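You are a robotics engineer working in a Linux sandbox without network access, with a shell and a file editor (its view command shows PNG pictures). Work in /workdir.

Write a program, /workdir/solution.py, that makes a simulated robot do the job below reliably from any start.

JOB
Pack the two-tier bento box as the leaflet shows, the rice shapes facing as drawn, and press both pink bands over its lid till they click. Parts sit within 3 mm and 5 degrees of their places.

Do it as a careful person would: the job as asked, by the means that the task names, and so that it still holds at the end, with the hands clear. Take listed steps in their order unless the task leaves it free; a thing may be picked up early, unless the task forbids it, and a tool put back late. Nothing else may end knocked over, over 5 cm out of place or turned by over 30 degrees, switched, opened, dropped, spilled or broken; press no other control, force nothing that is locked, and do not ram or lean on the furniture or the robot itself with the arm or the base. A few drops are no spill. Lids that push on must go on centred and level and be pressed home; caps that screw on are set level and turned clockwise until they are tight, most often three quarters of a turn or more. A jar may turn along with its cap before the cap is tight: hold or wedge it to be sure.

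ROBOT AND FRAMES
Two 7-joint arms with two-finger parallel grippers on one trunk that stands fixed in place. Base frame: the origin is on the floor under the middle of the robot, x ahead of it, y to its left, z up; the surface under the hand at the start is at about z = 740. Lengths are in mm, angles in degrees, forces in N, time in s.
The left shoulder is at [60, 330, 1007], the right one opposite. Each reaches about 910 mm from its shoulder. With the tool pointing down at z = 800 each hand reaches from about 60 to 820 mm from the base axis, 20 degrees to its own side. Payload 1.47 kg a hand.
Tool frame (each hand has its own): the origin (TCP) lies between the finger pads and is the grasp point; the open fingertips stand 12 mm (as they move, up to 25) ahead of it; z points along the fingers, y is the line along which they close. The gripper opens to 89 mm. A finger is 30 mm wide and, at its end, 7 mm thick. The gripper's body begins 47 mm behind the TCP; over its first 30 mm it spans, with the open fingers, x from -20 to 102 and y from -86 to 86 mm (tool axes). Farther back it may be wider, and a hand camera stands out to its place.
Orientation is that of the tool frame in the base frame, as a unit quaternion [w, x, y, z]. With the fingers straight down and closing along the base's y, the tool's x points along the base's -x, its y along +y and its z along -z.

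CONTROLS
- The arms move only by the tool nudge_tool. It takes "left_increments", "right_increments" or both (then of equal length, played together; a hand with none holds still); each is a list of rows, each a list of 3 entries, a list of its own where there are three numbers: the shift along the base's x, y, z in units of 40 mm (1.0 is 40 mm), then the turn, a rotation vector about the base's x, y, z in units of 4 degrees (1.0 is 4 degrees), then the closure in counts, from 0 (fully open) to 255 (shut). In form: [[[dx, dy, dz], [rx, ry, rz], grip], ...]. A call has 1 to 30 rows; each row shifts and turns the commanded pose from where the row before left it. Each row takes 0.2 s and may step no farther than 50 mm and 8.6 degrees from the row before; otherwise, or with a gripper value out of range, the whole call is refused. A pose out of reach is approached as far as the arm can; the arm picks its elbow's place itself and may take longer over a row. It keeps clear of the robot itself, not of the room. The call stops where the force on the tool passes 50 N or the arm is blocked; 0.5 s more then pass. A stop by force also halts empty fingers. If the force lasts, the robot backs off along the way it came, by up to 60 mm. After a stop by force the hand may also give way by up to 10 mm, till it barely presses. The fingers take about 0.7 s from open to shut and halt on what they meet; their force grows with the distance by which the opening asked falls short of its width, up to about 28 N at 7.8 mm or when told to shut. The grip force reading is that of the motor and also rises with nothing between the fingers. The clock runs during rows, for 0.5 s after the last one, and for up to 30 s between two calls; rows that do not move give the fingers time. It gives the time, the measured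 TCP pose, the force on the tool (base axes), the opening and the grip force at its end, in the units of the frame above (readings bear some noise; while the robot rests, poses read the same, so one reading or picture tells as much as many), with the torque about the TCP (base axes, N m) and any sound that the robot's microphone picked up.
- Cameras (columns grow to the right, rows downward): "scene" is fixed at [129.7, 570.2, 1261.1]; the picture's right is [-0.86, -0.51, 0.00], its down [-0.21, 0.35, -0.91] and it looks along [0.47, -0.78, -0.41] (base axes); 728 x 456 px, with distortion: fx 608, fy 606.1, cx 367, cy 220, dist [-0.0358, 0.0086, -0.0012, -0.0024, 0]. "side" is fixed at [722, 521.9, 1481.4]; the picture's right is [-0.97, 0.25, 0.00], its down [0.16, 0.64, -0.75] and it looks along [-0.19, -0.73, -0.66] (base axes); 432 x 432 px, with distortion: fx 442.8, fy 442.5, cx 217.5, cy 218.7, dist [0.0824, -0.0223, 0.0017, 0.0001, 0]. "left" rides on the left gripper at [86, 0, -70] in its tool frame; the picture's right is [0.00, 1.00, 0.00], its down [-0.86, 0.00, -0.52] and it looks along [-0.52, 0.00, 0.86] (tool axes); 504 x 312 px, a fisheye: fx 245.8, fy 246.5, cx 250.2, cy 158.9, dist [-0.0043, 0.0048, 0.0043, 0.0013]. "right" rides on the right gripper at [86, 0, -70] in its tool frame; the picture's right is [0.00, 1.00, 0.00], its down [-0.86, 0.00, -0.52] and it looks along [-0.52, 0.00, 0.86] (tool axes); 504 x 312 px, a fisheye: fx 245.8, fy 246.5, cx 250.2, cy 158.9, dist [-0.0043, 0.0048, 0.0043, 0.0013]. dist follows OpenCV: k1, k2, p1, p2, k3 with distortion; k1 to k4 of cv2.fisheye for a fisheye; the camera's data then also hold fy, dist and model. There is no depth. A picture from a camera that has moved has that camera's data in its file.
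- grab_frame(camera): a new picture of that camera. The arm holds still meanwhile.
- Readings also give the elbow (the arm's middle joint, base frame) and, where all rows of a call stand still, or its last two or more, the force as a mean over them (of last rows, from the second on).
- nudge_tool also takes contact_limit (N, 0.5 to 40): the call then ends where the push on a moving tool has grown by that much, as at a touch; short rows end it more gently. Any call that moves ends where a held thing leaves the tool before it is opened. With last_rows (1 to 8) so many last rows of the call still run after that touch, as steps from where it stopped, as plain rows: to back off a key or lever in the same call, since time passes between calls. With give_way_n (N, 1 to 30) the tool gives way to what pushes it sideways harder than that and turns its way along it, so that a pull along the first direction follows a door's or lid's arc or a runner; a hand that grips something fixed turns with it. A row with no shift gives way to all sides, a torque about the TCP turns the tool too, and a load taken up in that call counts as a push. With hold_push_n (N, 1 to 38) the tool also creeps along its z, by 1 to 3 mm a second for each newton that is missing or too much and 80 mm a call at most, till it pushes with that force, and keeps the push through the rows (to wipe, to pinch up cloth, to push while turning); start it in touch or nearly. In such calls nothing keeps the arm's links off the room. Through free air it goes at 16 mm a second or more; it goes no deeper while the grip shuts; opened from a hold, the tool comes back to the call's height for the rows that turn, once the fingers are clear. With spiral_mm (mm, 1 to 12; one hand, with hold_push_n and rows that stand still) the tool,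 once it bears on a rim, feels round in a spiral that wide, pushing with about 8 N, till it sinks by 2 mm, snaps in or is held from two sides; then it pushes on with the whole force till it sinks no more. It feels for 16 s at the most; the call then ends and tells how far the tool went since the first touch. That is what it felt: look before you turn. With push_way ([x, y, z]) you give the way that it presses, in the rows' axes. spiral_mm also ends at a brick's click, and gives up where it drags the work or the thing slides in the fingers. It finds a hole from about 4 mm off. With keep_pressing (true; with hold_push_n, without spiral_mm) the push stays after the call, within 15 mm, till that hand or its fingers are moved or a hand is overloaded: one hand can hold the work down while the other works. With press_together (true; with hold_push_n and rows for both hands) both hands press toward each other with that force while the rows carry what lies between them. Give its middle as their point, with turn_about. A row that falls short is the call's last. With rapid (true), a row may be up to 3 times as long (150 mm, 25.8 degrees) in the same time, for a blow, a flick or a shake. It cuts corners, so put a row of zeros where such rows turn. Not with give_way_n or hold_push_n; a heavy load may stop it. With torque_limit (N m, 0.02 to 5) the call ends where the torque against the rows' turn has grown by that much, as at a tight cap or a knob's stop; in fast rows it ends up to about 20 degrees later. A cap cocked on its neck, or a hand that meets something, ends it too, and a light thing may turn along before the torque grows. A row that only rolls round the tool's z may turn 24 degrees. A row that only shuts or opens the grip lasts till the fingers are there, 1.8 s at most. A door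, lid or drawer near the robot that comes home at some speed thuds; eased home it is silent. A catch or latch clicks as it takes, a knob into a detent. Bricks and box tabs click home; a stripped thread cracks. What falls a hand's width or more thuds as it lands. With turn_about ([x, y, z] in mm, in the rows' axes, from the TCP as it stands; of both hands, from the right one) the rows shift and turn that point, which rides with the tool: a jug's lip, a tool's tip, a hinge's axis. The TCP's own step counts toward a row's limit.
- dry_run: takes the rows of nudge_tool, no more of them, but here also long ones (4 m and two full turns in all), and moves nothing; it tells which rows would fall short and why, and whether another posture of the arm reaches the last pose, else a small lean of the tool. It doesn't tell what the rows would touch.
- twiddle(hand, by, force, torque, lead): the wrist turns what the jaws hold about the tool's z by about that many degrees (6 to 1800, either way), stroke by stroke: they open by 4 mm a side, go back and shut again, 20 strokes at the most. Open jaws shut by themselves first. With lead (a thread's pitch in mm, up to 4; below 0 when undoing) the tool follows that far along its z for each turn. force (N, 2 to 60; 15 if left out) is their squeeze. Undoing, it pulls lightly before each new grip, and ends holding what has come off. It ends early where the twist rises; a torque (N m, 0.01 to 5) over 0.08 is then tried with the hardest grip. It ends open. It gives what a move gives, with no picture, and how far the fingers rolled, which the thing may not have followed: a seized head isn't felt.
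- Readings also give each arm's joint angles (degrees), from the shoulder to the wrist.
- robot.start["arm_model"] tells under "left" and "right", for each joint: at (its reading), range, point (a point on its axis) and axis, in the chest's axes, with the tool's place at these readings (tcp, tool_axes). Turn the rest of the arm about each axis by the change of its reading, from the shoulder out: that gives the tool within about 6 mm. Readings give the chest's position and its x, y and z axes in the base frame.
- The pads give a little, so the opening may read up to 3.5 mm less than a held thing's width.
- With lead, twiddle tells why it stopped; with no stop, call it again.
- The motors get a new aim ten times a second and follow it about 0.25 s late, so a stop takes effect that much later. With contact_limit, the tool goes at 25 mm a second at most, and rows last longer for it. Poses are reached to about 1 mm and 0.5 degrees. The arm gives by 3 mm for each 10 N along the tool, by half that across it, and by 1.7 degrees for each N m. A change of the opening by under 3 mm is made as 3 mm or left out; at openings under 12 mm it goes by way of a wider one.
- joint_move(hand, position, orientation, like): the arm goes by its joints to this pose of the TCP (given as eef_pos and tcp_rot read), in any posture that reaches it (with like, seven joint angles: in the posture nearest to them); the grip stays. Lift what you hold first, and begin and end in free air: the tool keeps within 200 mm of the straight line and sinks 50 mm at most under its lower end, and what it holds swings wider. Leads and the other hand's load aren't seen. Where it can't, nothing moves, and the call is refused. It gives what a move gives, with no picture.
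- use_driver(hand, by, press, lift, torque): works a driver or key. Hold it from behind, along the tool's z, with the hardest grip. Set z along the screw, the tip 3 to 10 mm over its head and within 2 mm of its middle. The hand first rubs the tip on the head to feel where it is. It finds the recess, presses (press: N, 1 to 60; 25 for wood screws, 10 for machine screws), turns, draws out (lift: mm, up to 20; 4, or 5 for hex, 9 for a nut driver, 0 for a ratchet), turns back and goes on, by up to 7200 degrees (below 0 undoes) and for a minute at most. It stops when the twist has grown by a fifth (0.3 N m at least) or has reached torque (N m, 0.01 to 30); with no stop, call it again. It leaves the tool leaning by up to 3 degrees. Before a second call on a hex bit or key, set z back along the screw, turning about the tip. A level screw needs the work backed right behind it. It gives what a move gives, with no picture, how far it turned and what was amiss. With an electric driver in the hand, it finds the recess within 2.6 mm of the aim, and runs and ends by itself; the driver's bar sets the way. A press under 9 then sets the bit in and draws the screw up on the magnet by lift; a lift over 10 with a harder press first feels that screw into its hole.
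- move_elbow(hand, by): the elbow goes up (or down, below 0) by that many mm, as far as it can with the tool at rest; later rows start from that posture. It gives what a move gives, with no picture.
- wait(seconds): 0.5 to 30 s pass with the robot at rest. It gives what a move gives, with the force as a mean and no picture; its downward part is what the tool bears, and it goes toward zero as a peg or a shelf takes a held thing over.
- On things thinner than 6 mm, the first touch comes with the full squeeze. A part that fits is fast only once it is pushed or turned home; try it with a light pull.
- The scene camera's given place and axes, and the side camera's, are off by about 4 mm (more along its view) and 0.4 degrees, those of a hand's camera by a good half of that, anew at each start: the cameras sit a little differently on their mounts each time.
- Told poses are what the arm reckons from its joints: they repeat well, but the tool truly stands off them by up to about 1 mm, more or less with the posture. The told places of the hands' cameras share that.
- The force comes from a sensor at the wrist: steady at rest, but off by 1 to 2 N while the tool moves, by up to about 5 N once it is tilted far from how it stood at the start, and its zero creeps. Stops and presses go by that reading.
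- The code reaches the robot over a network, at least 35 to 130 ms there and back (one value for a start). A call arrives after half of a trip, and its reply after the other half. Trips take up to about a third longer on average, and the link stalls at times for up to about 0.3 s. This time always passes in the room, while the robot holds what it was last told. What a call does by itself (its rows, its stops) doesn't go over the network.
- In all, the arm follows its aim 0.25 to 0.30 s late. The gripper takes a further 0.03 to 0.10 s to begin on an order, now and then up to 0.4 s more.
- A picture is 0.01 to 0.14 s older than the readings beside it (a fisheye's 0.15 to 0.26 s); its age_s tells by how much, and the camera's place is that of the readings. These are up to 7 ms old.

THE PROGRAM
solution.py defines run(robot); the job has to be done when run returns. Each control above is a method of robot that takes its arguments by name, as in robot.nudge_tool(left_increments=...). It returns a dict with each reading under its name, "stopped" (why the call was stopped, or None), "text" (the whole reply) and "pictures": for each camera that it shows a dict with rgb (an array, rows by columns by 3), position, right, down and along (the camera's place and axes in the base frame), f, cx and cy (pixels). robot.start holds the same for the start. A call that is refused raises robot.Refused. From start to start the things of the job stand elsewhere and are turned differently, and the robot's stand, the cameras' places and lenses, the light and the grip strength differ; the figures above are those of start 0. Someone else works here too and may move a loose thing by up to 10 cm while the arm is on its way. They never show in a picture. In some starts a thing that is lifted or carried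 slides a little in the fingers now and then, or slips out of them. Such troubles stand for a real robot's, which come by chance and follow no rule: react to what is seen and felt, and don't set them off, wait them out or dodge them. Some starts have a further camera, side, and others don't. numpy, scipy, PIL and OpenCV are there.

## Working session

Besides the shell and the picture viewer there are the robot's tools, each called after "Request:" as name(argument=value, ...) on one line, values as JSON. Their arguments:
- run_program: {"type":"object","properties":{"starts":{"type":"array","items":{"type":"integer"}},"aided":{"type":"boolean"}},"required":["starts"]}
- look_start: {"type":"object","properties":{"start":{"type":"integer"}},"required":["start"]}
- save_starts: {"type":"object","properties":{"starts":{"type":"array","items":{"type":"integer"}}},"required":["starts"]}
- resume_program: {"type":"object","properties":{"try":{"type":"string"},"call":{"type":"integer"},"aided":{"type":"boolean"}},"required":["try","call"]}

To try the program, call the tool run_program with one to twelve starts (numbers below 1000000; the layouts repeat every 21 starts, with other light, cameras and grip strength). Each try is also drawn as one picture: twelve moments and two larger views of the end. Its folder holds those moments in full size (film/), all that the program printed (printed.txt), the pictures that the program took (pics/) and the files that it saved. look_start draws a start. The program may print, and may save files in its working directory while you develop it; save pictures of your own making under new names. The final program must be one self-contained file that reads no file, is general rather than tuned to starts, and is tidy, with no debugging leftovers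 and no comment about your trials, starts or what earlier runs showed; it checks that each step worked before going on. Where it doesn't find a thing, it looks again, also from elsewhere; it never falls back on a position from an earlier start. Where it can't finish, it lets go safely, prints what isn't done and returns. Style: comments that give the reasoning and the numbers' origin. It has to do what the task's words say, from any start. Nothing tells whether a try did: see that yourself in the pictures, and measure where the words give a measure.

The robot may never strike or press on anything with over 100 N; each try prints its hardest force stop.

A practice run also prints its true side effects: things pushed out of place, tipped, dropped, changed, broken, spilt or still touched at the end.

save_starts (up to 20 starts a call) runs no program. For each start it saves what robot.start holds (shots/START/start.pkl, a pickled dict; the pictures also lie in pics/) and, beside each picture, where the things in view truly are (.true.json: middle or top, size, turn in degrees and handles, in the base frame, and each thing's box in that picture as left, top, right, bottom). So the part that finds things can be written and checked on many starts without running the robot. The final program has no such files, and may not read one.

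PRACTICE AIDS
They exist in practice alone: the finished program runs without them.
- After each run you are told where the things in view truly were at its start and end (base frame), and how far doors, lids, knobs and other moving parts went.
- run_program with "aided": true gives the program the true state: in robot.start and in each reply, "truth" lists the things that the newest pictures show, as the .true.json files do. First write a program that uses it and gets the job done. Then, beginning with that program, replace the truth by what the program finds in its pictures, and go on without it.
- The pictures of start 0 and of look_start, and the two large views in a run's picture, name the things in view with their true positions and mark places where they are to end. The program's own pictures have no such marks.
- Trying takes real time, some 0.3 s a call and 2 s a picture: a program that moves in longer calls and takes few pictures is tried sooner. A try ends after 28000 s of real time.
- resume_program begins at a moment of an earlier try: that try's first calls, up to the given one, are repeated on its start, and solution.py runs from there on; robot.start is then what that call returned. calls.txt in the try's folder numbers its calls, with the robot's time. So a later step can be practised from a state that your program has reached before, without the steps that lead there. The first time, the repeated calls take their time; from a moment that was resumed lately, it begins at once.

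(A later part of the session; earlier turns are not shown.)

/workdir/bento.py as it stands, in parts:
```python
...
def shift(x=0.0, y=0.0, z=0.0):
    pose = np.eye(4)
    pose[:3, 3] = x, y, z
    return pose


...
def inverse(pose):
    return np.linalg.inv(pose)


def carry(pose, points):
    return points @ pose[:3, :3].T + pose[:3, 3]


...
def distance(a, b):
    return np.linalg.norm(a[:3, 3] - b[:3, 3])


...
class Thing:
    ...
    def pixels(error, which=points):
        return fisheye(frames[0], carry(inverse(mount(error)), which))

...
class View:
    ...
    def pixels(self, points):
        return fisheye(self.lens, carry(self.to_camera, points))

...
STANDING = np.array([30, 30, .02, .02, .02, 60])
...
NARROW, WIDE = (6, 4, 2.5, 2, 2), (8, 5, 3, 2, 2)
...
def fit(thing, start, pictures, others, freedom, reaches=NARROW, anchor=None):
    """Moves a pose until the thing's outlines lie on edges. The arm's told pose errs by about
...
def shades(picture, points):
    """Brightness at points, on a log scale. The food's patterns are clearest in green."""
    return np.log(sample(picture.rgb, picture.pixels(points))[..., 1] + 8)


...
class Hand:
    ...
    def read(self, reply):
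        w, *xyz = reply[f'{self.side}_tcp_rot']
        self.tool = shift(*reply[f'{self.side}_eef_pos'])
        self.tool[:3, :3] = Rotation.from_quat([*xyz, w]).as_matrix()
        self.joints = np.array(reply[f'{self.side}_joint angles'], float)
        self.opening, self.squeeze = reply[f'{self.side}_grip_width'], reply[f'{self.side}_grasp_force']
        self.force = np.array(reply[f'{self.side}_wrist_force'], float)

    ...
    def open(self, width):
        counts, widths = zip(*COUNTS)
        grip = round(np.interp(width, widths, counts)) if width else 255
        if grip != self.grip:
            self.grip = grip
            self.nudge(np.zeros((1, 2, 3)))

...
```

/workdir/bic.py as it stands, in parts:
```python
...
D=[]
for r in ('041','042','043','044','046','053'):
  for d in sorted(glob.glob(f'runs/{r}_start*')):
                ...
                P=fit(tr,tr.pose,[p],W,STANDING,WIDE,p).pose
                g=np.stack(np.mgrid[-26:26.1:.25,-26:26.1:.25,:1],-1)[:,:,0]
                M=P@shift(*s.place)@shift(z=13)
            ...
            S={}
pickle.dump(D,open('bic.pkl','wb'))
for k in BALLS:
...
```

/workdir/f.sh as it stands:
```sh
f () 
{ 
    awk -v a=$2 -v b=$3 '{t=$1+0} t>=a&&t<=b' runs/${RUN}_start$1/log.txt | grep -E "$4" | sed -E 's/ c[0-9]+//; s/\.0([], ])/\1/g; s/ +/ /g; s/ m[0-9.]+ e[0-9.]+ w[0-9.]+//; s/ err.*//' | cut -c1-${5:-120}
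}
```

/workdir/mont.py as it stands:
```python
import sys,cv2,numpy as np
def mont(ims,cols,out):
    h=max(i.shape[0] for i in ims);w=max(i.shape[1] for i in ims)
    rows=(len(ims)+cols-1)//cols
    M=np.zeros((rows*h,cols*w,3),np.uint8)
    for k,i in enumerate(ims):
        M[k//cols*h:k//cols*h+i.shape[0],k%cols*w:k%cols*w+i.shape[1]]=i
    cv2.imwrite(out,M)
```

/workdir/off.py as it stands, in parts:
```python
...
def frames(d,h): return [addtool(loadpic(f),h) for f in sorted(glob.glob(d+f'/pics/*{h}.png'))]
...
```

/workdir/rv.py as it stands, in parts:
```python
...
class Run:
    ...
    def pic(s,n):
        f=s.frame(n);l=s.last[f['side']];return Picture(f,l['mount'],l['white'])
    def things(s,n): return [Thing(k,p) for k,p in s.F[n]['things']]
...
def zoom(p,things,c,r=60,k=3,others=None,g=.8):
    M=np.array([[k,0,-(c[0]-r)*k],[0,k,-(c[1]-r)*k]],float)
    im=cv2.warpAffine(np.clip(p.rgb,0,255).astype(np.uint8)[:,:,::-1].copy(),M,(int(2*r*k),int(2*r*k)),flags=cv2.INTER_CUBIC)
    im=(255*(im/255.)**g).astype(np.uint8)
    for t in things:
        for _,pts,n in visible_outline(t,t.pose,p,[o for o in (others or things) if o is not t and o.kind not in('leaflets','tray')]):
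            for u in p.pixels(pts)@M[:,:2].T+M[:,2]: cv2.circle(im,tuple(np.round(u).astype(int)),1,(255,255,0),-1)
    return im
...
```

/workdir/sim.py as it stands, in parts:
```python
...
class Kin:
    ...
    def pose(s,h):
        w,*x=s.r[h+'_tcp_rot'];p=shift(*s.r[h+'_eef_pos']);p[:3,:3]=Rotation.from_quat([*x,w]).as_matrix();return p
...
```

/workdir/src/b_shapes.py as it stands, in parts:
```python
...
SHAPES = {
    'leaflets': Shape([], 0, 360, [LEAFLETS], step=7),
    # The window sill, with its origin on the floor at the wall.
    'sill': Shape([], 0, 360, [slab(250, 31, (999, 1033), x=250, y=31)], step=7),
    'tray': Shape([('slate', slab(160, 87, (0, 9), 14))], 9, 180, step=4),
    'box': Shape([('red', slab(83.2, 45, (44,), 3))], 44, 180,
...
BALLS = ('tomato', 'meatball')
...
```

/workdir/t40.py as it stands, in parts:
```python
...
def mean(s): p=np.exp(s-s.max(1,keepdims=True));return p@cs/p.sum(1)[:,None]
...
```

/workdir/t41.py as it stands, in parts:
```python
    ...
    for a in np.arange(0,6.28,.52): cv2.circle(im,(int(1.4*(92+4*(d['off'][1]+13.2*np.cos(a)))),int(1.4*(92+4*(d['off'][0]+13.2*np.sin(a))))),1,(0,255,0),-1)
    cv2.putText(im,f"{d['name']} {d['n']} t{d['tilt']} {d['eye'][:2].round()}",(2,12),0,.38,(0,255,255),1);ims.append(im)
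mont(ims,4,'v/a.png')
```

Request:
resume_program(try="056_start67", call=531, aided=true)

```text
start 67: the program ran to its end; ended at 996 s after 176 calls; force stops 0; side effects: none; picture: runs/058_start67/film.png
truly, at the start (base frame, mm): bento box middle [670.0, -125.0, 763.0], turned -90.0 degrees; upper bento tier middle [733.0, 113.0, 766.0], turned -91.0 degrees; bento lid middle [792.0, -111.0, 760.0], turned -91.0 degrees; green divider middle [565.0, 169.0, 764.0], turned -67.0 degrees; green divider middle [581.0, 132.0, 764.0], turned -67.0 degrees; green divider middle [597.0, 96.0, 764.0], turned -67.0 degrees; green divider middle [613.0, 59.0, 764.0], turned -67.0 degrees; heart onigiri middle [800.0, -251.0, 760.0], turned 27.0 degrees; heart onigiri middle [551.0, -350.0, 762.0], turned -94.0 degrees; triangle onigiri middle [812.0, -343.0, 762.0], turned 8.0 degrees; orange food cup middle [556.0, -218.0, 750.0], turned 173.0 degrees; omelette roll middle [433.0, -355.0, 753.0], turned -23.0 degrees; orange food cup middle [711.0, -289.0, 759.0], turned -90.0 degrees; omelette roll middle [697.0, -411.0, 762.0], turned -19.0 degrees; cherry tomato middle [624.0, -358.0, 761.0], turned -173.0 degrees; meatball middle [422.0, -205.0, 752.0], turned 44.0 degrees
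truly, at the end (base frame, mm): bento box middle [340.0, -35.0, 762.0], turned -90.0 degrees; upper bento tier middle [340.0, -35.0, 804.0], turned -90.0 degrees; bento lid middle [792.0, -111.0, 760.0], turned -91.0 degrees; green divider middle [340.0, -62.0, 805.0], turned -90.0 degrees; green divider middle [340.0, -6.0, 805.0], turned -90.0 degrees; orange food cup middle [363.0, 20.0, 799.0], turned -86.0 degrees; omelette roll middle [433.0, -355.0, 753.0], turned -23.0 degrees; orange food cup middle [322.0, 20.0, 799.0], turned 111.0 degrees; omelette roll middle [697.0, -411.0, 762.0], turned -19.0 degrees; cherry tomato middle [624.0, -358.0, 761.0], turned -173.0 degrees; meatball middle [362.0, 22.0, 806.0], turned 108.0 degrees; fish cake middle [759.0, -411.0, 759.0], turned -98.0 degrees; sauce pot middle [626.0, -459.0, 754.0], turned 34.0 degrees; pink band middle [528.0, -90.0, 790.0], turned -76.0 degrees; pink band middle [515.0, -150.0, 790.0], turned -98.0 degrees; divider rack middle [589.0, 114.0, 748.0], turned -67.0 degrees
end 996s calls 176 pics 13 real 221
```

```bash
cd /workdir; grep -vE "stack|weak" $(ls -d runs/* | tail -1)/log.txt | sed -E 's/ c[0-9]+ p[0-9]+//; s/ +/ /g' | cut -c1-220
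```

```text
768s BALL meatball [-0.8 4.2] true [-0.3 3.4] 77 cup [0.7 1.4]
794s .. nudge_tool stopped in row 8 (right hand): touch [([362.1, 20.6, 838.8], [-0.6, -0.4, 0.7])]
799s TRY in 3.0 high 0.8 25.2 [-0.3 -0.2 2. ] G21 23.1@4.2 [-0.9 -0.1 2.4] up 22.8@3.6 22.8@3.7 down 3.2 22.8@3.5 [-0.6 -0.4 0.7] rel 25.2
807s BALL meatball [-1.2 0. ] true [-1.5 -1.1] 77 cup [-0.5 2. ]
841s TRY in 3.0 high -0.1 24.9 [-0.5 0. 1. ] G20 23.1@9.1 [-0.6 0.2 1. ] up 23.1@9.2 23.1@9.4 down -0.2 23.1@8.6 [-0.4 0. 0.9] rel 26.1
845s BALL meatball [ 3.2 -3. ] true [ 2.8 -2.8] 94 cup [2.8 0.2]
855s .. nudge_tool stopped in row 10 (right hand): touch [([315.4, 22.3, 840.2], [-0.4, -0.2, 1.5])]
880s TRY in 5.6 high -0.1 24.9 [-0.6 0.1 0.8] G20 23.1@10.6 [-0.6 0.2 0.9] up 23.1@10.5 23.1@10.1 down 0.7 23.1@10.1 [-0.8 0.1 0.8] rel 26.1
884s BALL meatball [-0.5 4.5] true [0.5 4.1] 83 cup [1.5 2.1]
908s .. nudge_tool stopped in row 8 (right hand): touch [([318.3, 20.4, 839.0], [-0.5, 0.1, 0.8])]
915s TRY in 3.2 high 0.3 25.2 [-0.3 0.2 1.6] G19 22.8@9.9 [-0.6 -0.1 1. ] up 22.8@10.2 22.8@9.8 down 3.4 22.8@10.1 [-0.5 0.1 0.8] rel 25.2
920s BALL meatball [-0.2 2.5] true [-0.2 2.1] 77 cup [1.8 3.1]
954s TRY in 3.4 high 0.6 25.2 [-0.3 0.3 2.3] G21 23.7@4.7 [-0.6 0.1 1.2] up 23.7@5.2 23.7@4.6 down 0.5 23.7@4.0 [-0.6 0.2 0.9] rel 25.2
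960s BALL meatball [ 1. -0.2] true [ 0.6 -0.9] 77 cup [1.6 2.2]
992s TRY in 2.9 high 0.4 24.3 [-0.3 0.4 1.7] G20 23.1@8.5 [-0.3 0.4 1.1] up 23.1@8.4 23.1@8.6 down 0.1 23.1@8.1 [-0.4 0.1 1. ] rel 25.2
996s BALL meatball [0.5 0.5] true [-0.5 -0. ] 77 cup [1.5 1. ]
```

```bash
cd /workdir && RUN=056; . ./f.sh; f 86 855 905 "." 150; f 77 780 870 "." 150; f 78 960 1065 "hover|weak|grip|SETB|nudge|locate" 150; f 76 820 850 "hover|weak|grip|SETB|nudge|locate|load" 170;  f 69 1170 1190 "hover|weak|grip|SETB|nudge|locate" 150; RUN=053; f 23 1105 1125 "." 150
```

```text
860s p85 locate tomato 405.5,-380.4,740 y-0 t0 m0.52 | true [405, -381, 752] y85 t0
860s p85 take right 405.5,-380.4,781.5 y165 t0 [38. 23.8 21. 24.2]
867s p86 hover 405.9,-380.5,739.8 y-0 t0 | true [405, -381, 752] y85 t0
869s p86 weak 21 21.1 0.0
872s p86 weak 21 21.1 0.0
875s p86 weak 21 21.1 0.1
876s p86 SETBACK the jaws missed the tomato
879s p86 == tomato (-56.7, -21.5, 11.5)
786s p79 locate meatball 379.6,-237.5,740 y-135 t0 m0.30 | true [380, -237, 752] y-86 t0
786s p79 take right 379.6,-237.5,781.5 y-105 t0 [38. 24.4 21.6 24.8]
792s p80 hover 379.5,-237.3,739.8 y-135 t0 | true [380, -237, 752] y-86 t0
798s p80 weak 21.6 22 0.2
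802s p80 weak 21.6 22 0.2
803s p80 SETBACK the jaws missed the meatball
805s p80 == meatball (-56.7, 21.5, 11.5)
833s p87 locate meatball 378.9,-237.3,740 y-0 t0 m0.26 | true [380, -237, 752] y-87 t0
833s p87 take right 378.9,-237.3,781.5 y-120 t0 [38. 24.4 21.6 24.8]
838s p88 hover 378.6,-237.1,739.9 y0 t0 | true [380, -237, 752] y-87 t0
840s p88 weak 21.6 22.4 0.6
844s p88 weak 21.6 22.8 0.7
848s p88 grip 23.2 2.7 [0.3 0.5 0.6]
862s p89 stack 341.1,-38.3,779 y-90.1 t0 | true [341, -38, 804] y90 t0
862s p89 load 23.2 2.2 | true [363, 19, 860] y34 t0
868s p89 release 362.7,18.5,794.6 y119.8 t0.3 [0.4 0.4 1.9] 3.0
870s p89 weak 24.8 25.3 0.2
961s p100 hover 379.8,-350.1,739.8 y-59.9 t0 | true [380, -351, 753] y2 t76
971s p100 weak 21.6 22.4 0.3
971s p100 grip 22.4 0.3 [-0.6 -0.9 0.6]
994s p101 weak 24.8 25.2 0.0
1007s p104 SETBACK the meatball is not in its place
1027s p109 locate meatball 379.9,-350.1,740 y-0 t0 m0.42 | true [380, -351, 753] y2 t76
1034s p110 hover 380.3,-350.2,739.9 y0 t0 | true [380, -351, 753] y2 t76
1040s p110 grip 22.8 1.5 [-0.7 -1. 3.3]
1057s p111 SETBACK the meatball has slipped out
822s p79 locate meatball 400.1,-239.6,740 y104.7 t0 m0.46 | true [400, -240, 753] y-69 t104
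829s p80 hover 400,-239.4,739.8 y104.7 t0 | true [400, -240, 753] y-69 t104
839s p80 grip 22.8 2 [0.2 0.6 0.5]
840s p80 .. nudge_tool stopped in row 1 (right hand): the held thing left the tool; the commanded pose is now the measured one [([399.6, -239.5, 785.9], [-0.1, 0.2, 0.1])
840s p80 SETBACK the right hand did not get there (stopped in row 1 (right ha
842s p80 load 22.8 2.1 | true [400, -240, 753] y-69 t104
1172s p111 hover 399.9,-318,739.7 y-74.9 t0 | true [399, -319, 752] y110 t0
1178s p111 weak 21.6 22.2 1.1
1183s p111 weak 21.6 22.6 0.5
1183s p111 grip 22.6 0.5 [ 0.5 -0.8 1. ]
1112s p103 hover 406,-380.4,739.8 y0 t0 | true [405, -381, 752] y85 t0
1114s p103 weak 21 20.8 0.1
1118s p103 weak 21 20.8 0.0
1122s p103 weak 21 20.8 0.2
1123s p103 SETBACK the jaws missed the tomato
```

```bash
cd /workdir
sed -i "s/for r in ('041','042','043','044','046','053'):/for r in ('041','043','044','046','053','056'):/" bic.py && OMP_NUM_THREADS=1 python bic.py && cat > t4.py <<'E'
from rv import *
D=pickle.load(open('bic.pkl','rb'))
bad=sorted(D,key=lambda d:-np.hypot(*(d['own']-d['off'])))[:18]
ims=[]
for d in bad:
    im=np.clip(d['im'].astype(np.float32),0,255);im=(255*(im/np.percentile(im,99.5)).clip(0,1)**.6).astype(np.uint8)[:,:,::-1].copy()
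    for o,c in ((d['off'],(0,255,0)),(d['own'],(255,255,0))):
        for a in np.radians(np.arange(0,360,30)): cv2.circle(im,(int(104+4*o[1]+53*np.cos(a)),int(104+4*o[0]+53*np.sin(a))),1,c,-1)
    cv2.putText(im,f"{d['name']} {d['n']} t{d['tilt']}",(2,12),0,.4,(0,255,255),1);ims.append(im)
mont(ims,6,'v/a.png')
E
OMP_NUM_THREADS=1 python t4.py
```

```text
tomato 106 [0.32, -0.08] [0.67, 0.61] 0.009433962264150943
meatball 236 [-0.11, 0.12] [1.29, 0.72] 0.08898305084745763
```

View /workdir/v/a.png

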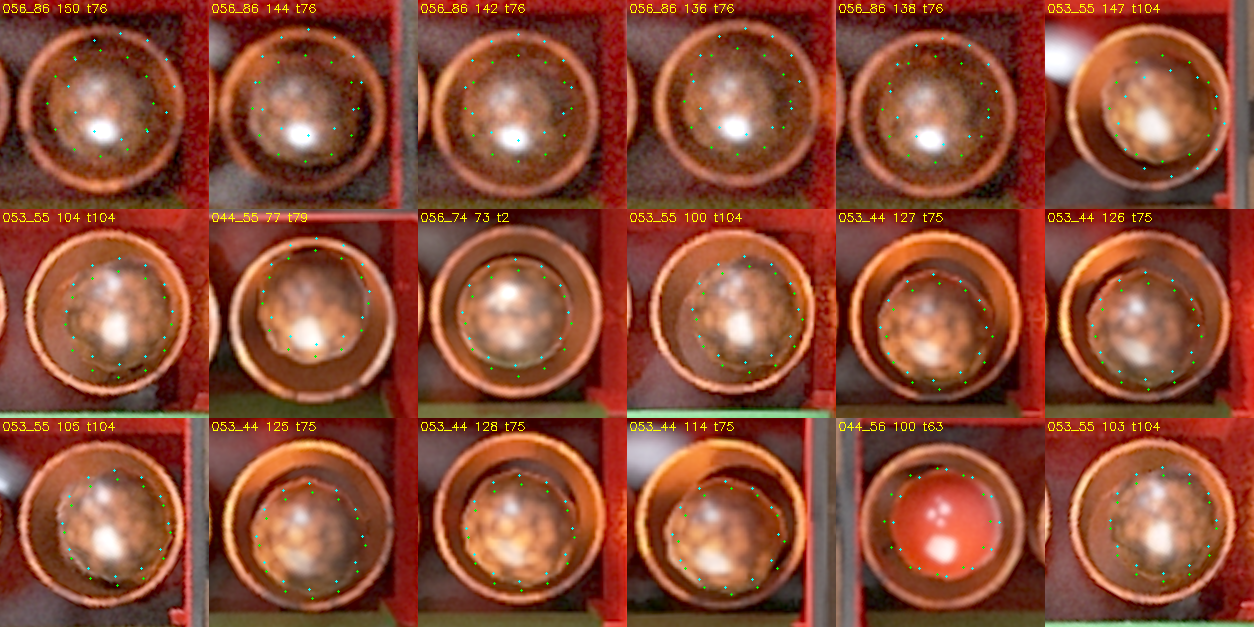

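```bash
cd /workdir && python - <<'E'
s=open('bic.py').read()
a=s.index("                g=np.stack");b=s.index("            S={}\npickle")
s=s[:a]+'''                cup=min((t for t in W if t.kind=='cup'),key=lambda t:distance(t.pose,P@shift(*s.place)));cup.pose=P@inverse(tr.pose)@cup.pose
                ct=min((t for t in T if t.kind=='cup'),key=lambda t:distance(t.pose,cup.pose));coff=(P[:3,:3].T@(np.array(ct.t['centre'])-ti[0].t['centre']))[:2]-s.place[:2]
                r_=fit(cup,cup.pose,[p],W,STANDING,WIDE,p);M=P@shift(*s.place[:2],0);c=(inverse(M)@r_.pose)[:2,3]
                own={}
                for z in (24.5,26.5,28):
                    for rad in (3.5,4.2):
                        own[z,rad]=c+bic(SHAPES[kind].radius,M@shift(*c,z),p,rad)
                D.append(dict(group=min(S),name=name,n=n,kind=kind,off=off,tilt=b[0].t['tilt'],own=own,c=c,coff=coff,cm=r_.merit))
'''+s[b:]
s=s[:s.index("pickle.dump(D")]+'''pickle.dump(D,open('bic2.pkl','wb'))
E=np.array([d['c']-d['coff'] for d in D]);print('cup',E.mean(0).round(2).tolist(),E.std(0).round(2).tolist(),np.sort(np.hypot(*E.T))[-5:],np.sort([d['cm'] for d in D])[:8].round(2).tolist())
for key in D[0]['own']:
  for k in BALLS:
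    E=np.array([d['own'][key]-d['off'] for d in D if d['kind']==k]);print(key,k,len(E),E.mean(0).round(2).tolist(),E.std(0).round(2).tolist(),(np.hypot(*E.T)>2).mean().round(3),np.sort(np.hypot(*E.T))[-4:])
'''
s=s.replace("D=[]\n",'''D=[]
def bic(R_,middle,picture,rad):
    angles, centres = np.radians(np.arange(0, 360, 6)), np.mgrid[-4.5:4.6:.25, -4.5:4.6:.25, :1].reshape(3, -1).T
    centres=centres[np.linalg.norm(centres,axis=1)<=rad]
    circle = np.c_[np.cos(angles), np.sin(angles), 0 * angles]
    circles = np.array([shades(picture, carry(middle, centres[:, None] + radius * circle)) for radius in R_ + np.linspace(-2, 2, 11)])
    ridge = sum(np.clip(circles[3:-3] - beside, -.3, .3) for beside in (circles[:-6], circles[6:]))
    arcs = ndimage.uniform_filter1d(ridge, len(angles) // 5, mode='wrap')
    return centres[arcs.max(0).mean(1).argmax()][:2]
''',1)
open('bic2.py','w').write(s)
E
OMP_NUM_THREADS=1 python bic2.py; sed -n 116,152p src/b_shapes.py
```

```text
cup [0.26, -0.08] [0.73, 0.53] [2.2 2.3 2.3 2.4 2.6] [0.14, 0.16, 0.16, 0.17, 0.17, 0.18, 0.18, 0.18]
(24.5, 3.5) tomato 106 [0.37, -0.06] [0.64, 0.58] 0.0 [1.7 1.8 1.8 1.9]
(24.5, 3.5) meatball 236 [0.01, 0.04] [1.0, 0.63] 0.047 [2.8 2.8 2.8 3.2]
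(24.5, 4.2) tomato 106 [0.37, -0.06] [0.64, 0.58] 0.0 [1.7 1.8 1.8 1.9]
(24.5, 4.2) meatball 236 [-0.0, 0.05] [1.02, 0.63] 0.059 [2.8 2.8 2.8 3.2]
(26.5, 3.5) tomato 106 [0.3, -0.03] [0.65, 0.56] 0.009 [1.6 1.8 1.8 2. ]
(26.5, 3.5) meatball 236 [-0.06, 0.1] [0.95, 0.58] 0.042 [2.8 2.8 3.  3.1]
(26.5, 4.2) tomato 106 [0.3, -0.04] [0.64, 0.56] 0.009 [1.6 1.8 1.8 2. ]
(26.5, 4.2) meatball 236 [-0.07, 0.11] [0.97, 0.58] 0.042 [2.8 2.8 3.  3.1]
(28, 3.5) tomato 106 [0.25, 0.03] [0.68, 0.67] 0.0 [1.8 1.9 1.9 2. ]
(28, 3.5) meatball 236 [-0.08, 0.14] [0.93, 0.62] 0.025 [2.8 2.8 3.1 3.3]
(28, 4.2) tomato 106 [0.25, 0.03] [0.68, 0.67] 0.0 [1.8 1.9 1.9 2. ]
(28, 4.2) meatball 236 [-0.09, 0.14] [0.94, 0.62] 0.03 [2.8 2.8 3.1 3.3]
class Thing:
    def __init__(self, kind, pose):
        self.kind, self.shape, self.pose = kind, SHAPES[kind], pose
        self.score = 0.0
        # Pictures taken since it last moved.
        self.pictures = []
        # The carries that were begun on it where it stands.
        self.tried = []
        # How often no hand could take it.
        self.passed_over = 0
        # Whether it was found in the same place twice running.
        self.steady = False
        # Whether it has gone missing, and the poses at which it may have left the hand.
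        self.missing, self.traces = False, []
        # Whether it has ever fallen, so that it may be any way up and on top of anything.
        self.fallen = False
        # Whether it may not be down on its seat.
        self.unseated = False
        # What has been packed into it, by steps.
        self.contents = {}
        self.skinned = None, None

    @property
    def skin(self):
        """Points all over it, and their lowest and highest coordinates."""
        if self.skinned[0] is not self.pose:
            points = carry(self.pose, self.shape.skin)
            self.skinned = self.pose, (points, points.min(0), points.max(0))
        return self.skinned[1]

    @property
    def middle(self):
        return carry(self.pose, self.shape.middle)


# ---------------------------------------------------------------------------------- the gripper
```

```bash
cd /workdir && RUN=056; . ./f.sh; f 74 690 900 "." 130 | grep -v "weak" | head -60;  f 74 1440 1500 "point|SETB|FEEL|==" 130; grep -h weak runs/056*/log.txt | awk '$5>$6-3 && $7>0.25 {print $5,$6,$7}' | sort -n | tr '\n' ';'
```

```text
694s p72 release 342.2,9.9,794.1 y74.2 t0.2 [-0.4 -1. 0. ] 0.0
712s p73 stack 322,-44.5,779 y-90.5 t0 | true [320, -43, 808] y-90 t2
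729s p77 stack MOVED 320.7,-45.5,779 y-90.2 t0 | true [320, -43, 808] y-90 t2
729s p77 RESULT meatball [1.4 0. ] 0,-1.4,0 y0 t0 mo0.27 true [ 2.6 -0.7] y81 t2 z798.0
729s p77 stack 322,-44.5,779 y-90.5 t0 | true [320, -43, 808] y-90 t2
739s p80 stack MOVED 320.5,-45.3,779 y-90.2 t0 | true [320, -43, 808] y-90 t2
739s p80 RESULT cup [1.1 0. ] 0,-1.1,0 y-0 t0 true [ 1.9 -0.7] y212 t2 z793.0
739s p80 == tomato (-56.7, -21.5, 11.5)
739s p80 == tier (0, 0, 39)
742s p81 stack 321.2,-45.8,779 y-90.3 t0 | true [320, -43, 808] y-90 t2
742s p81 RESULT tier [0. 0.] -0,0,-0 y-0 t0 true [-3. -0.] y0 t2 z779.0
745s p81 point tier 0 275.6,26.4,854.3 y89.7 t0.0
749s p81 .. nudge_tool stopped in row 14 (left hand): touch [([275.7, 25.9, 860.6], [-0.5, 0.5, 0.8])]
750s p81 FEEL tier False | true [320, -43, 808] y-90 t2
776s p86 locate tier 320.6,-45.5,779 y-90.4 t0 m0.08 | true [321, -43, 808] y-90 t2
776s p86 take left 274.6,-45.2,839.6 y89.6 t0 [22 4 0 14]
785s p87 hover 320.7,-43.9,779.8 y-90.3 t0 | true [321, -43, 808] y-90 t2
787s p87 grip 3.9 26.2 [-0.4 0.5 0.3]
793s p88 stack 320.1,-46.9,740 y-90.2 t0 | true [320, -46, 762] y-90 t0
793s p88 load 3.9 26.5 | true [371, -46, 868] y-90 t2
800s p88 .. nudge_tool stopped in row 14 (left hand): touch [([274.2, -47.8, 843.5], [0.1, -0.1, -0.2])]
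800s p88 release 320.3,-48.3,783.3 y-90.3 t0.3 [ 0.1 -0.1 -0.2] 25.9
807s p89 stack 320,-49.4,779 y-90.4 t0 | true [320, -48, 804] y-90 t0
807s p89 RESULT tier [0. 0.] 0,0,0 y-0 t0 true [0. 0.] y0 t0 z779.0
809s p89 point tier 0 274.5,22.9,854.3 y89.6 t0.0
813s p89 .. nudge_tool stopped in row 15 (left hand): touch [([275, 22.3, 854.7], [-0.1, 0.4, 1.2])]
814s p89 SETBACK the fingertips have no room on the tier
816s p89 == tomato (-56.7, -21.5, 11.5)
835s p91 locate tomato 591.1,-538.5,740 y-0 t0 m0.69 | true [591, -537, 752] y-105 t176
835s p91 ASIDE tomato
835s p91 take right 591.1,-522.9,770.3 y-90 t24 [38. 25.8 23.3 34. ]
850s p92 hover 591,-537.2,739.7 y0 t0 | true [591, -537, 752] y-105 t176
853s p92 grip 24.9 5.9 [ 0. 0.2 -0.2]
857s p92 load 24.9 5.3 
859s p92 drift [ 7.4 12.8 -12.2 -1.8 15.6 8.3 -9.7] elbow 65 gap 20 off 1.2
875s p92 release 380.4,-250.2,741.3 y-135.1 t0.1 [ 0.4 0.1 -0.3] 5.7
886s p94 locate tomato 379.8,-250.4,740 y-135.1 t0 m0.69 | true [379, -250, 752] y120 t172
886s p94 take right 379.8,-250.4,781.5 y-120.1 t0 [38. 23.8 21. 24.2]
892s p95 hover 379.6,-250.1,739.9 y-135.1 t0 | true [379, -250, 752] y120 t172
894s p95 .. nudge_tool stopped in row 1 (right hand): the held thing left the tool; the commanded pose is now the measured one [([
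899s p95 .. nudge_tool stopped in row 1 (right hand): the held thing left the tool; the commanded pose is now the measured one [([
900s p95 grip 22.1 1.5 [ 0.1 -0.2 0.1]
1451s p151 == meatball (-56.7, 21.5, 11.5)
1451s p151 == tier (0, 0, 39)
1458s p152 point tier 0 275.4,24.3,854.3 y179.2 t0.0
1463s p152 SETBACK the fingertips have no room on the tier
1465s p152 == meatball (-56.7, 21.5, 11.5)
1483s p155 point meatball 18.8 340.9,5.3,835 y-17.9 t0.0
1495s p156 == tomato (-56.7, -21.5, 11.5)
21 21.6 0.9;21 22.0 0.9;21.6 22.2 1.1;21.6 22.4 0.3;21.6 22.4 0.4;21.6 22.4 0.6;21.6 22.6 0.5;21.6 22.8 0.4;21.6 22.8 0.7;33 33.3 0.8;33 33.6 0.8;39.36116242879528 39.9 0.9;39.39999999999999 39.6 0.6;
```

```bash
cd /workdir && RUN=056; . ./f.sh; f 74 660 712 "." 170; f 76 1500 2200 "RESULT band|DRAG|PRESS|release" 130;  grep -h "RESULT band" runs/056*/log.txt | awk '{print $6,$7,$8,$9,$10}' | tr '\n' ';'
```

```text
662s p70 locate meatball 553.6,-261.3,740 y-0 t0 m0.36 | true [553, -261, 752] y-85 t0
662s p70 take right 553.6,-261.3,781.5 y105 t0 [38. 24.4 21.6 24.8]
671s p71 hover 554.1,-261.6,739.7 y-0 t0 | true [553, -261, 752] y-85 t0
674s p71 grip 23.2 6.5 [-0.5 -0.1 -0.8]
689s p72 stack 320.4,-47,779 y-90.7 t0 | true [320, -47, 804] y-90 t0
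689s p72 load 23.2 6.2 | true [343, 10, 861] y-11 t0
694s p72 release 342.2,9.9,794.1 y74.2 t0.2 [-0.4 -1. 0. ] 0.0
697s p72 weak 24.8 24.4 0.1
699s p72 weak 25.5 24.4 0.0
701s p72 weak 26.5 26.9 0.0
712s p73 stack 322,-44.5,779 y-90.5 t0 | true [320, -43, 808] y-90 t2
[0.6 0.2] -0.6,0.0,0.0 y0.2 t0.0;[2. 0.1] 2.0,0.0,0.0 y0.1 t0.0;[1.3 1.2] -1.3,0.0,0.0 y-1.2 t0.0;[0.3 0.5] 0.3,0.0,-0.0 y-0.5 t0.0;[0.9 0.4] -0.9,0.0,0.0 y0.4 t0.0;[0.9 1.1] 0.9,0.0,-0.0 y1.1 t0.0;[0.5 1.1] -0.5,0.0,-0.0 y-1.1 t0.0;[2. 0.6] 2.0,0.0,0.0 y0.6 t0.0;[1.3 0.3] -1.3,-0.0,0.0 y0.3 t0.0;[0.5 0.3] 0.5,0.0,0.0 y0.3 t0.0;[0.3 0. ] 0.3,0.0,0.0 y-0.0;[3.5 0.4] 3.5,0.0,0.0 y0.4 t0.0;[0.2 1.5] -0.2,0.0,0.0 y-1.5 t0.0;[1.2 0.2] 1.2,0.0,0.0 y0.2 t0.0;
```

```bash
cd /workdir && grep -A60 "== band (55" runs/056_start76/log.txt | sed -E 's/ c[0-9]+//; s/ +/ /g' | cut -c1-330 | head -24
```

```text
1389s p133 == band (55.3, 0, -74)
1398s p135 locate band 534.0,-82.3,740.0 y95.0 t0.0 m0.66 
1398s p135 take right 534.0,-82.3,860.0 y-175.0 t0.0 [40 22 0 28]
1406s p136 hover 534.1,-81.9,739.7 y94.9 t0.0 m0.66 e0.76 w0.64 
1408s p136 grip 22.0 28.2 [0.5 0.1 0.1]
1420s p137 stack 339.6,-37.3,824.0 y-90.2 t0.0 m0.07 e0.18 w0.08 | true [340.0, -38.0, 843.0] y-90.0 t0 err [-0.4 0.7 0.5] dy-0.2
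1420s p137 load 22.0 27.6 
1430s p137 .. nudge_tool stopped in row 1 (right hand): touch [([339.6, -92.5, 868.8], [0.3, 0.1, 0.6])]
1433s p137 .. nudge_tool snap [([339.6, -93.7, 867.3], [-0.6, -2.5, 17.2])]
1434s p137 PRESS True [ 0.5 0. -0.2][-1. -0. 9.] [ 0. -1.2 -1.5][-1. -2. 17.] [ 0. -1.2 -1.5][-1. -2. 17.]
1434s p137 release 339.9,-93.1,747.8 y89.7 t0.3 [ 0.2 -1.3 -1.6] 28.1
1436s p137 weak 28 28.1 0.1
1442s p138 stack 340.5,-34.9,824.0 y-90.7 t0.0 m0.01 e0.05 w0.02 | true [340.0, -36.0, 843.0] y-90.0 t0 err [0.5 1.1 0.5] dy-0.7
1450s p139 stack 340.4,-34.5,824.0 y-90.6 t0.0 m0.03 e0.11 w0.02 | true [340.0, -36.0, 843.0] y-90.0 t0 err [0.4 1.5 0.5] dy-0.6
1454s p140 stack 340.3,-36.0,824.0 y-90.8 t0.0 m0.04 e0.12 w0.03 | true [340.0, -36.0, 843.0] y-90.0 t0 err [ 0.3 -0. 0.5] dy-0.8
1454s p140 RESULT band [3.5 0.4] 3.5,0.0,0.0 y0.4 t0.0 m0.48 e0.60 w0.42 
```

```bash
cd /workdir && cat > t5.py <<'E'
from rv import *
R=Run('056_76');ims=[]
for n in (138,139,140):
    p=R.pic(n);W=R.things(n);lid=next(t for t in W if t.kind=='lid')
    r=fit(lid,lid.pose,[p],W,STANDING,WIDE,p);lid.pose=r.pose;bs=[t for t in W if t.kind=='band']
    for b in bs: b.pose=fit(b,b.pose,[p],W,STANDING,WIDE,p).pose
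    print(n,lid.pose[:2,3],[b.pose[:3,3] for b in bs],p.eye)
    ims.append(zoom(p,[lid]+bs,p.pixels(lid.middle),130,2,W))
mont(ims,3,'v/a.png')
E
OMP_NUM_THREADS=1 python t5.py
```

```text
138 [340.5 -34.9] [array([339.7,  16.7, 750. ]), array([338.4, -93.6, 750. ])] [ 339.2  -93.3 1026.7]
139 [340.4 -34.5] [array([339.5,  18.2, 750. ]), array([340.9, -93.4, 750. ])] [ 340.2  -93.7 1027.3]
140 [340.3 -36. ] [array([341.9,  16.8, 750. ]), array([340.9, -93.8, 750. ])] [ 339.5  -93.  1027. ]
```

View /workdir/v/a.png

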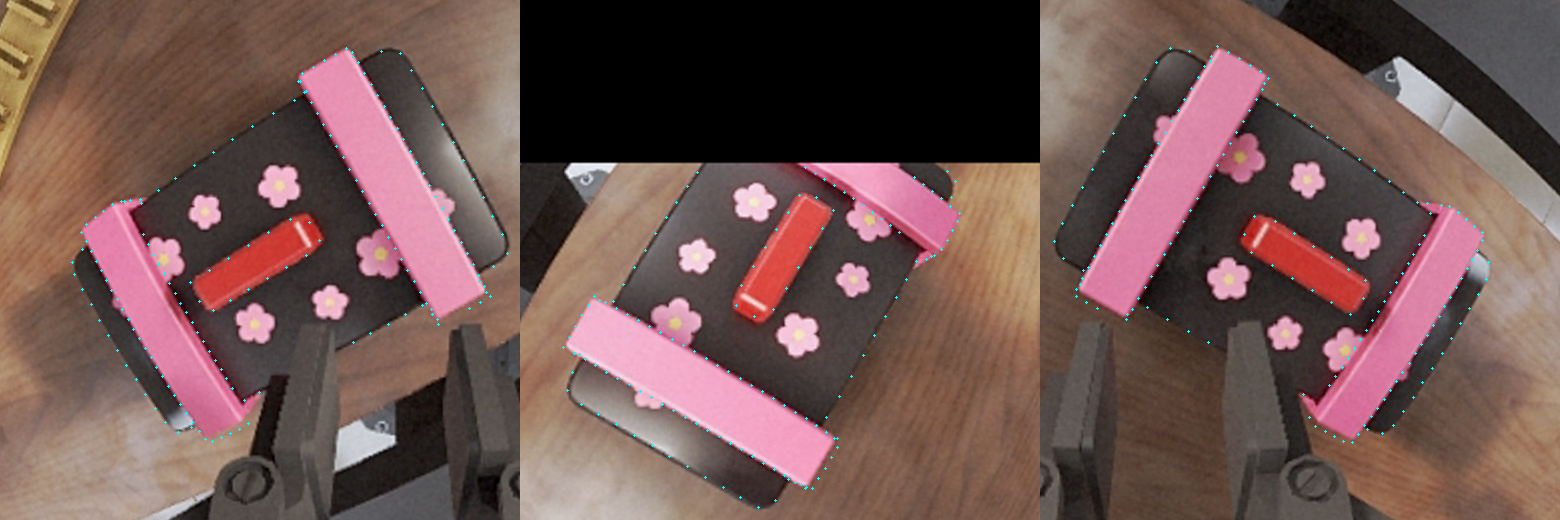

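```bash
cd /workdir && cat > t6.py <<'E'
from rv import *
for d in sorted(glob.glob('runs/0[45]*_start*/frames.pkl')):
    F=pickle.load(open(d,'rb'))
    out=None
    for f in F[-12:]:
        T=f['truth'] or [];lid=[t for t in T if t['name']=='bento lid' and t['centre'][2]>830]
        b=[t for t in T if 'band' in t['name'] and lid and np.hypot(*np.subtract(t['centre'],lid[0]['centre'])[:2])<70]
        if b: out=(f['n'],lid[0]['centre'],lid[0]['yaw'],[(t['centre'],t['yaw'],t['tilt']) for t in b])
    if out: print(d[5:16],out)
F=pickle.load(open('runs/056_start76/frames.pkl','rb'));print([t['name'] for t in F[-1]['truth']])
E
OMP_NUM_THREADS=1 python t6.py; grep -h -B4 -A3 "PRESS True" runs/05[36]*/log.txt | grep -E "PRESS|stack" | sed -E 's/.*PRESS.*\]( \[[^]]*\]\[[^]]*\])$/P\1/; s/.*stack.*true (\[[^]]*\]).*/\1/' | tr -s ' \n' ' ' | sed 's/\.0//g; s/, 843//g' | cut -c1-2200
```

```text
055_start65 (68, [341.0, -37.0, 843.0], 89.0, [([342.0, 19.0, 798.0], -92.0, 0), ([340.0, -93.0, 798.0], -91.0, 0)])
['bento box', 'upper bento tier', 'bento lid', 'green divider', 'green divider', 'green divider', 'green divider', 'heart onigiri', 'heart onigiri', 'triangle onigiri', 'orange food cup', 'omelette roll', 'orange food cup', 'omelette roll', 'cherry tomato', 'meatball']
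[341, -37] P [-0.2 -0.4 -1.4][-0. 0. 15.] [341, -38] [341, -38] P [-0.4 -1. -1.3][-1. -2. 20.] [341, -37] [340, -39] P [ 0.2 0.3 -1.5][ 1. 0. 21.] [339, -40] [339, -40] P [ 0. -0.3 -1.3][-1. -1. 17.] [339, -40] [340, -32] P [ 0.3 -0.4 -1.4][-1. -2. 15.] [340, -31] [340, -31] P [ 0.3 -1.4 -1.6][-0. -3. 24.] [340, -31] [340, -35] P [-0.3 -0.3 -0.7][-2. -2. 18.] [340, -35] [340, -35] P [ 0.4 -0.8 -1.1][-0. -2. 12.] [338, -34] [339, -36] P [-0.3 -1.6 -1.2][-1. -3. 16.] [339, -35] [339, -35] P [-0.9 -1.3 -1.3][-0. -3. 15.] [339, -34] [340, -37] P [ 0. -1. -1.5][-2. -3. 27.] [339, -37] [339, -37] P [-0.3 -1.1 -1.8][-1. -4. 25.] [339, -36] [321, -42] P [-0.8 0.3 -1.7][-3. -0. 27.] [322, -43] [322, -43] P [-0.6 -0.1 -1.2][-4. -1. 22.] [322, -42] [342, -38] P [-0.8 0.4 -1.8][-1. -0. 14.] [342, -39] [342, -39] P [ 0. -1.4 -1.5][-2. -4. 27.] [342, -38] [339, -37] P [ 0.1 -0.2 -1.4][ 1. -1. 18.] [338, -37] [338, -37] P [ 0.3 -0.2 -1.2][-0. -2. 18.] [336, -37] [314, -57] P [ 0.2 0. -1. ][-0. -1. 20.] [312, -58] [312, -58] P [ 0.2 -0.8 -0.9][-1. -4. 14.] [312, -57] [341, -37] P [-0.4 0.2 -1.4][-1. -2. 24.] [340, -37] [340, -37] P [-0.4 -0.4 -1.3][-1. -2. 18.] [340, -37] [319, -48] P [-0.1 0.8 -1.7][ 0. -0. 26.] [318, -50] [318, -50] P [-0.2 -1.1 -1.8][-0. -1. 22.] [317, -49] [340, -38] P [-0.4 -0.8 -1.5][-2. -4. 24.] [340, -38] [340, -38] P [ 0. -1.2 -1.5][-1. -2. 17.] [340, -36] [341, -35] P [-0.6 -1.1 -1.4][-2. -4. 26.] [341, -35] [341, -35] P [-0.6 -1.1 -1.6][-2. -4. 27.] [340, -34] 
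```

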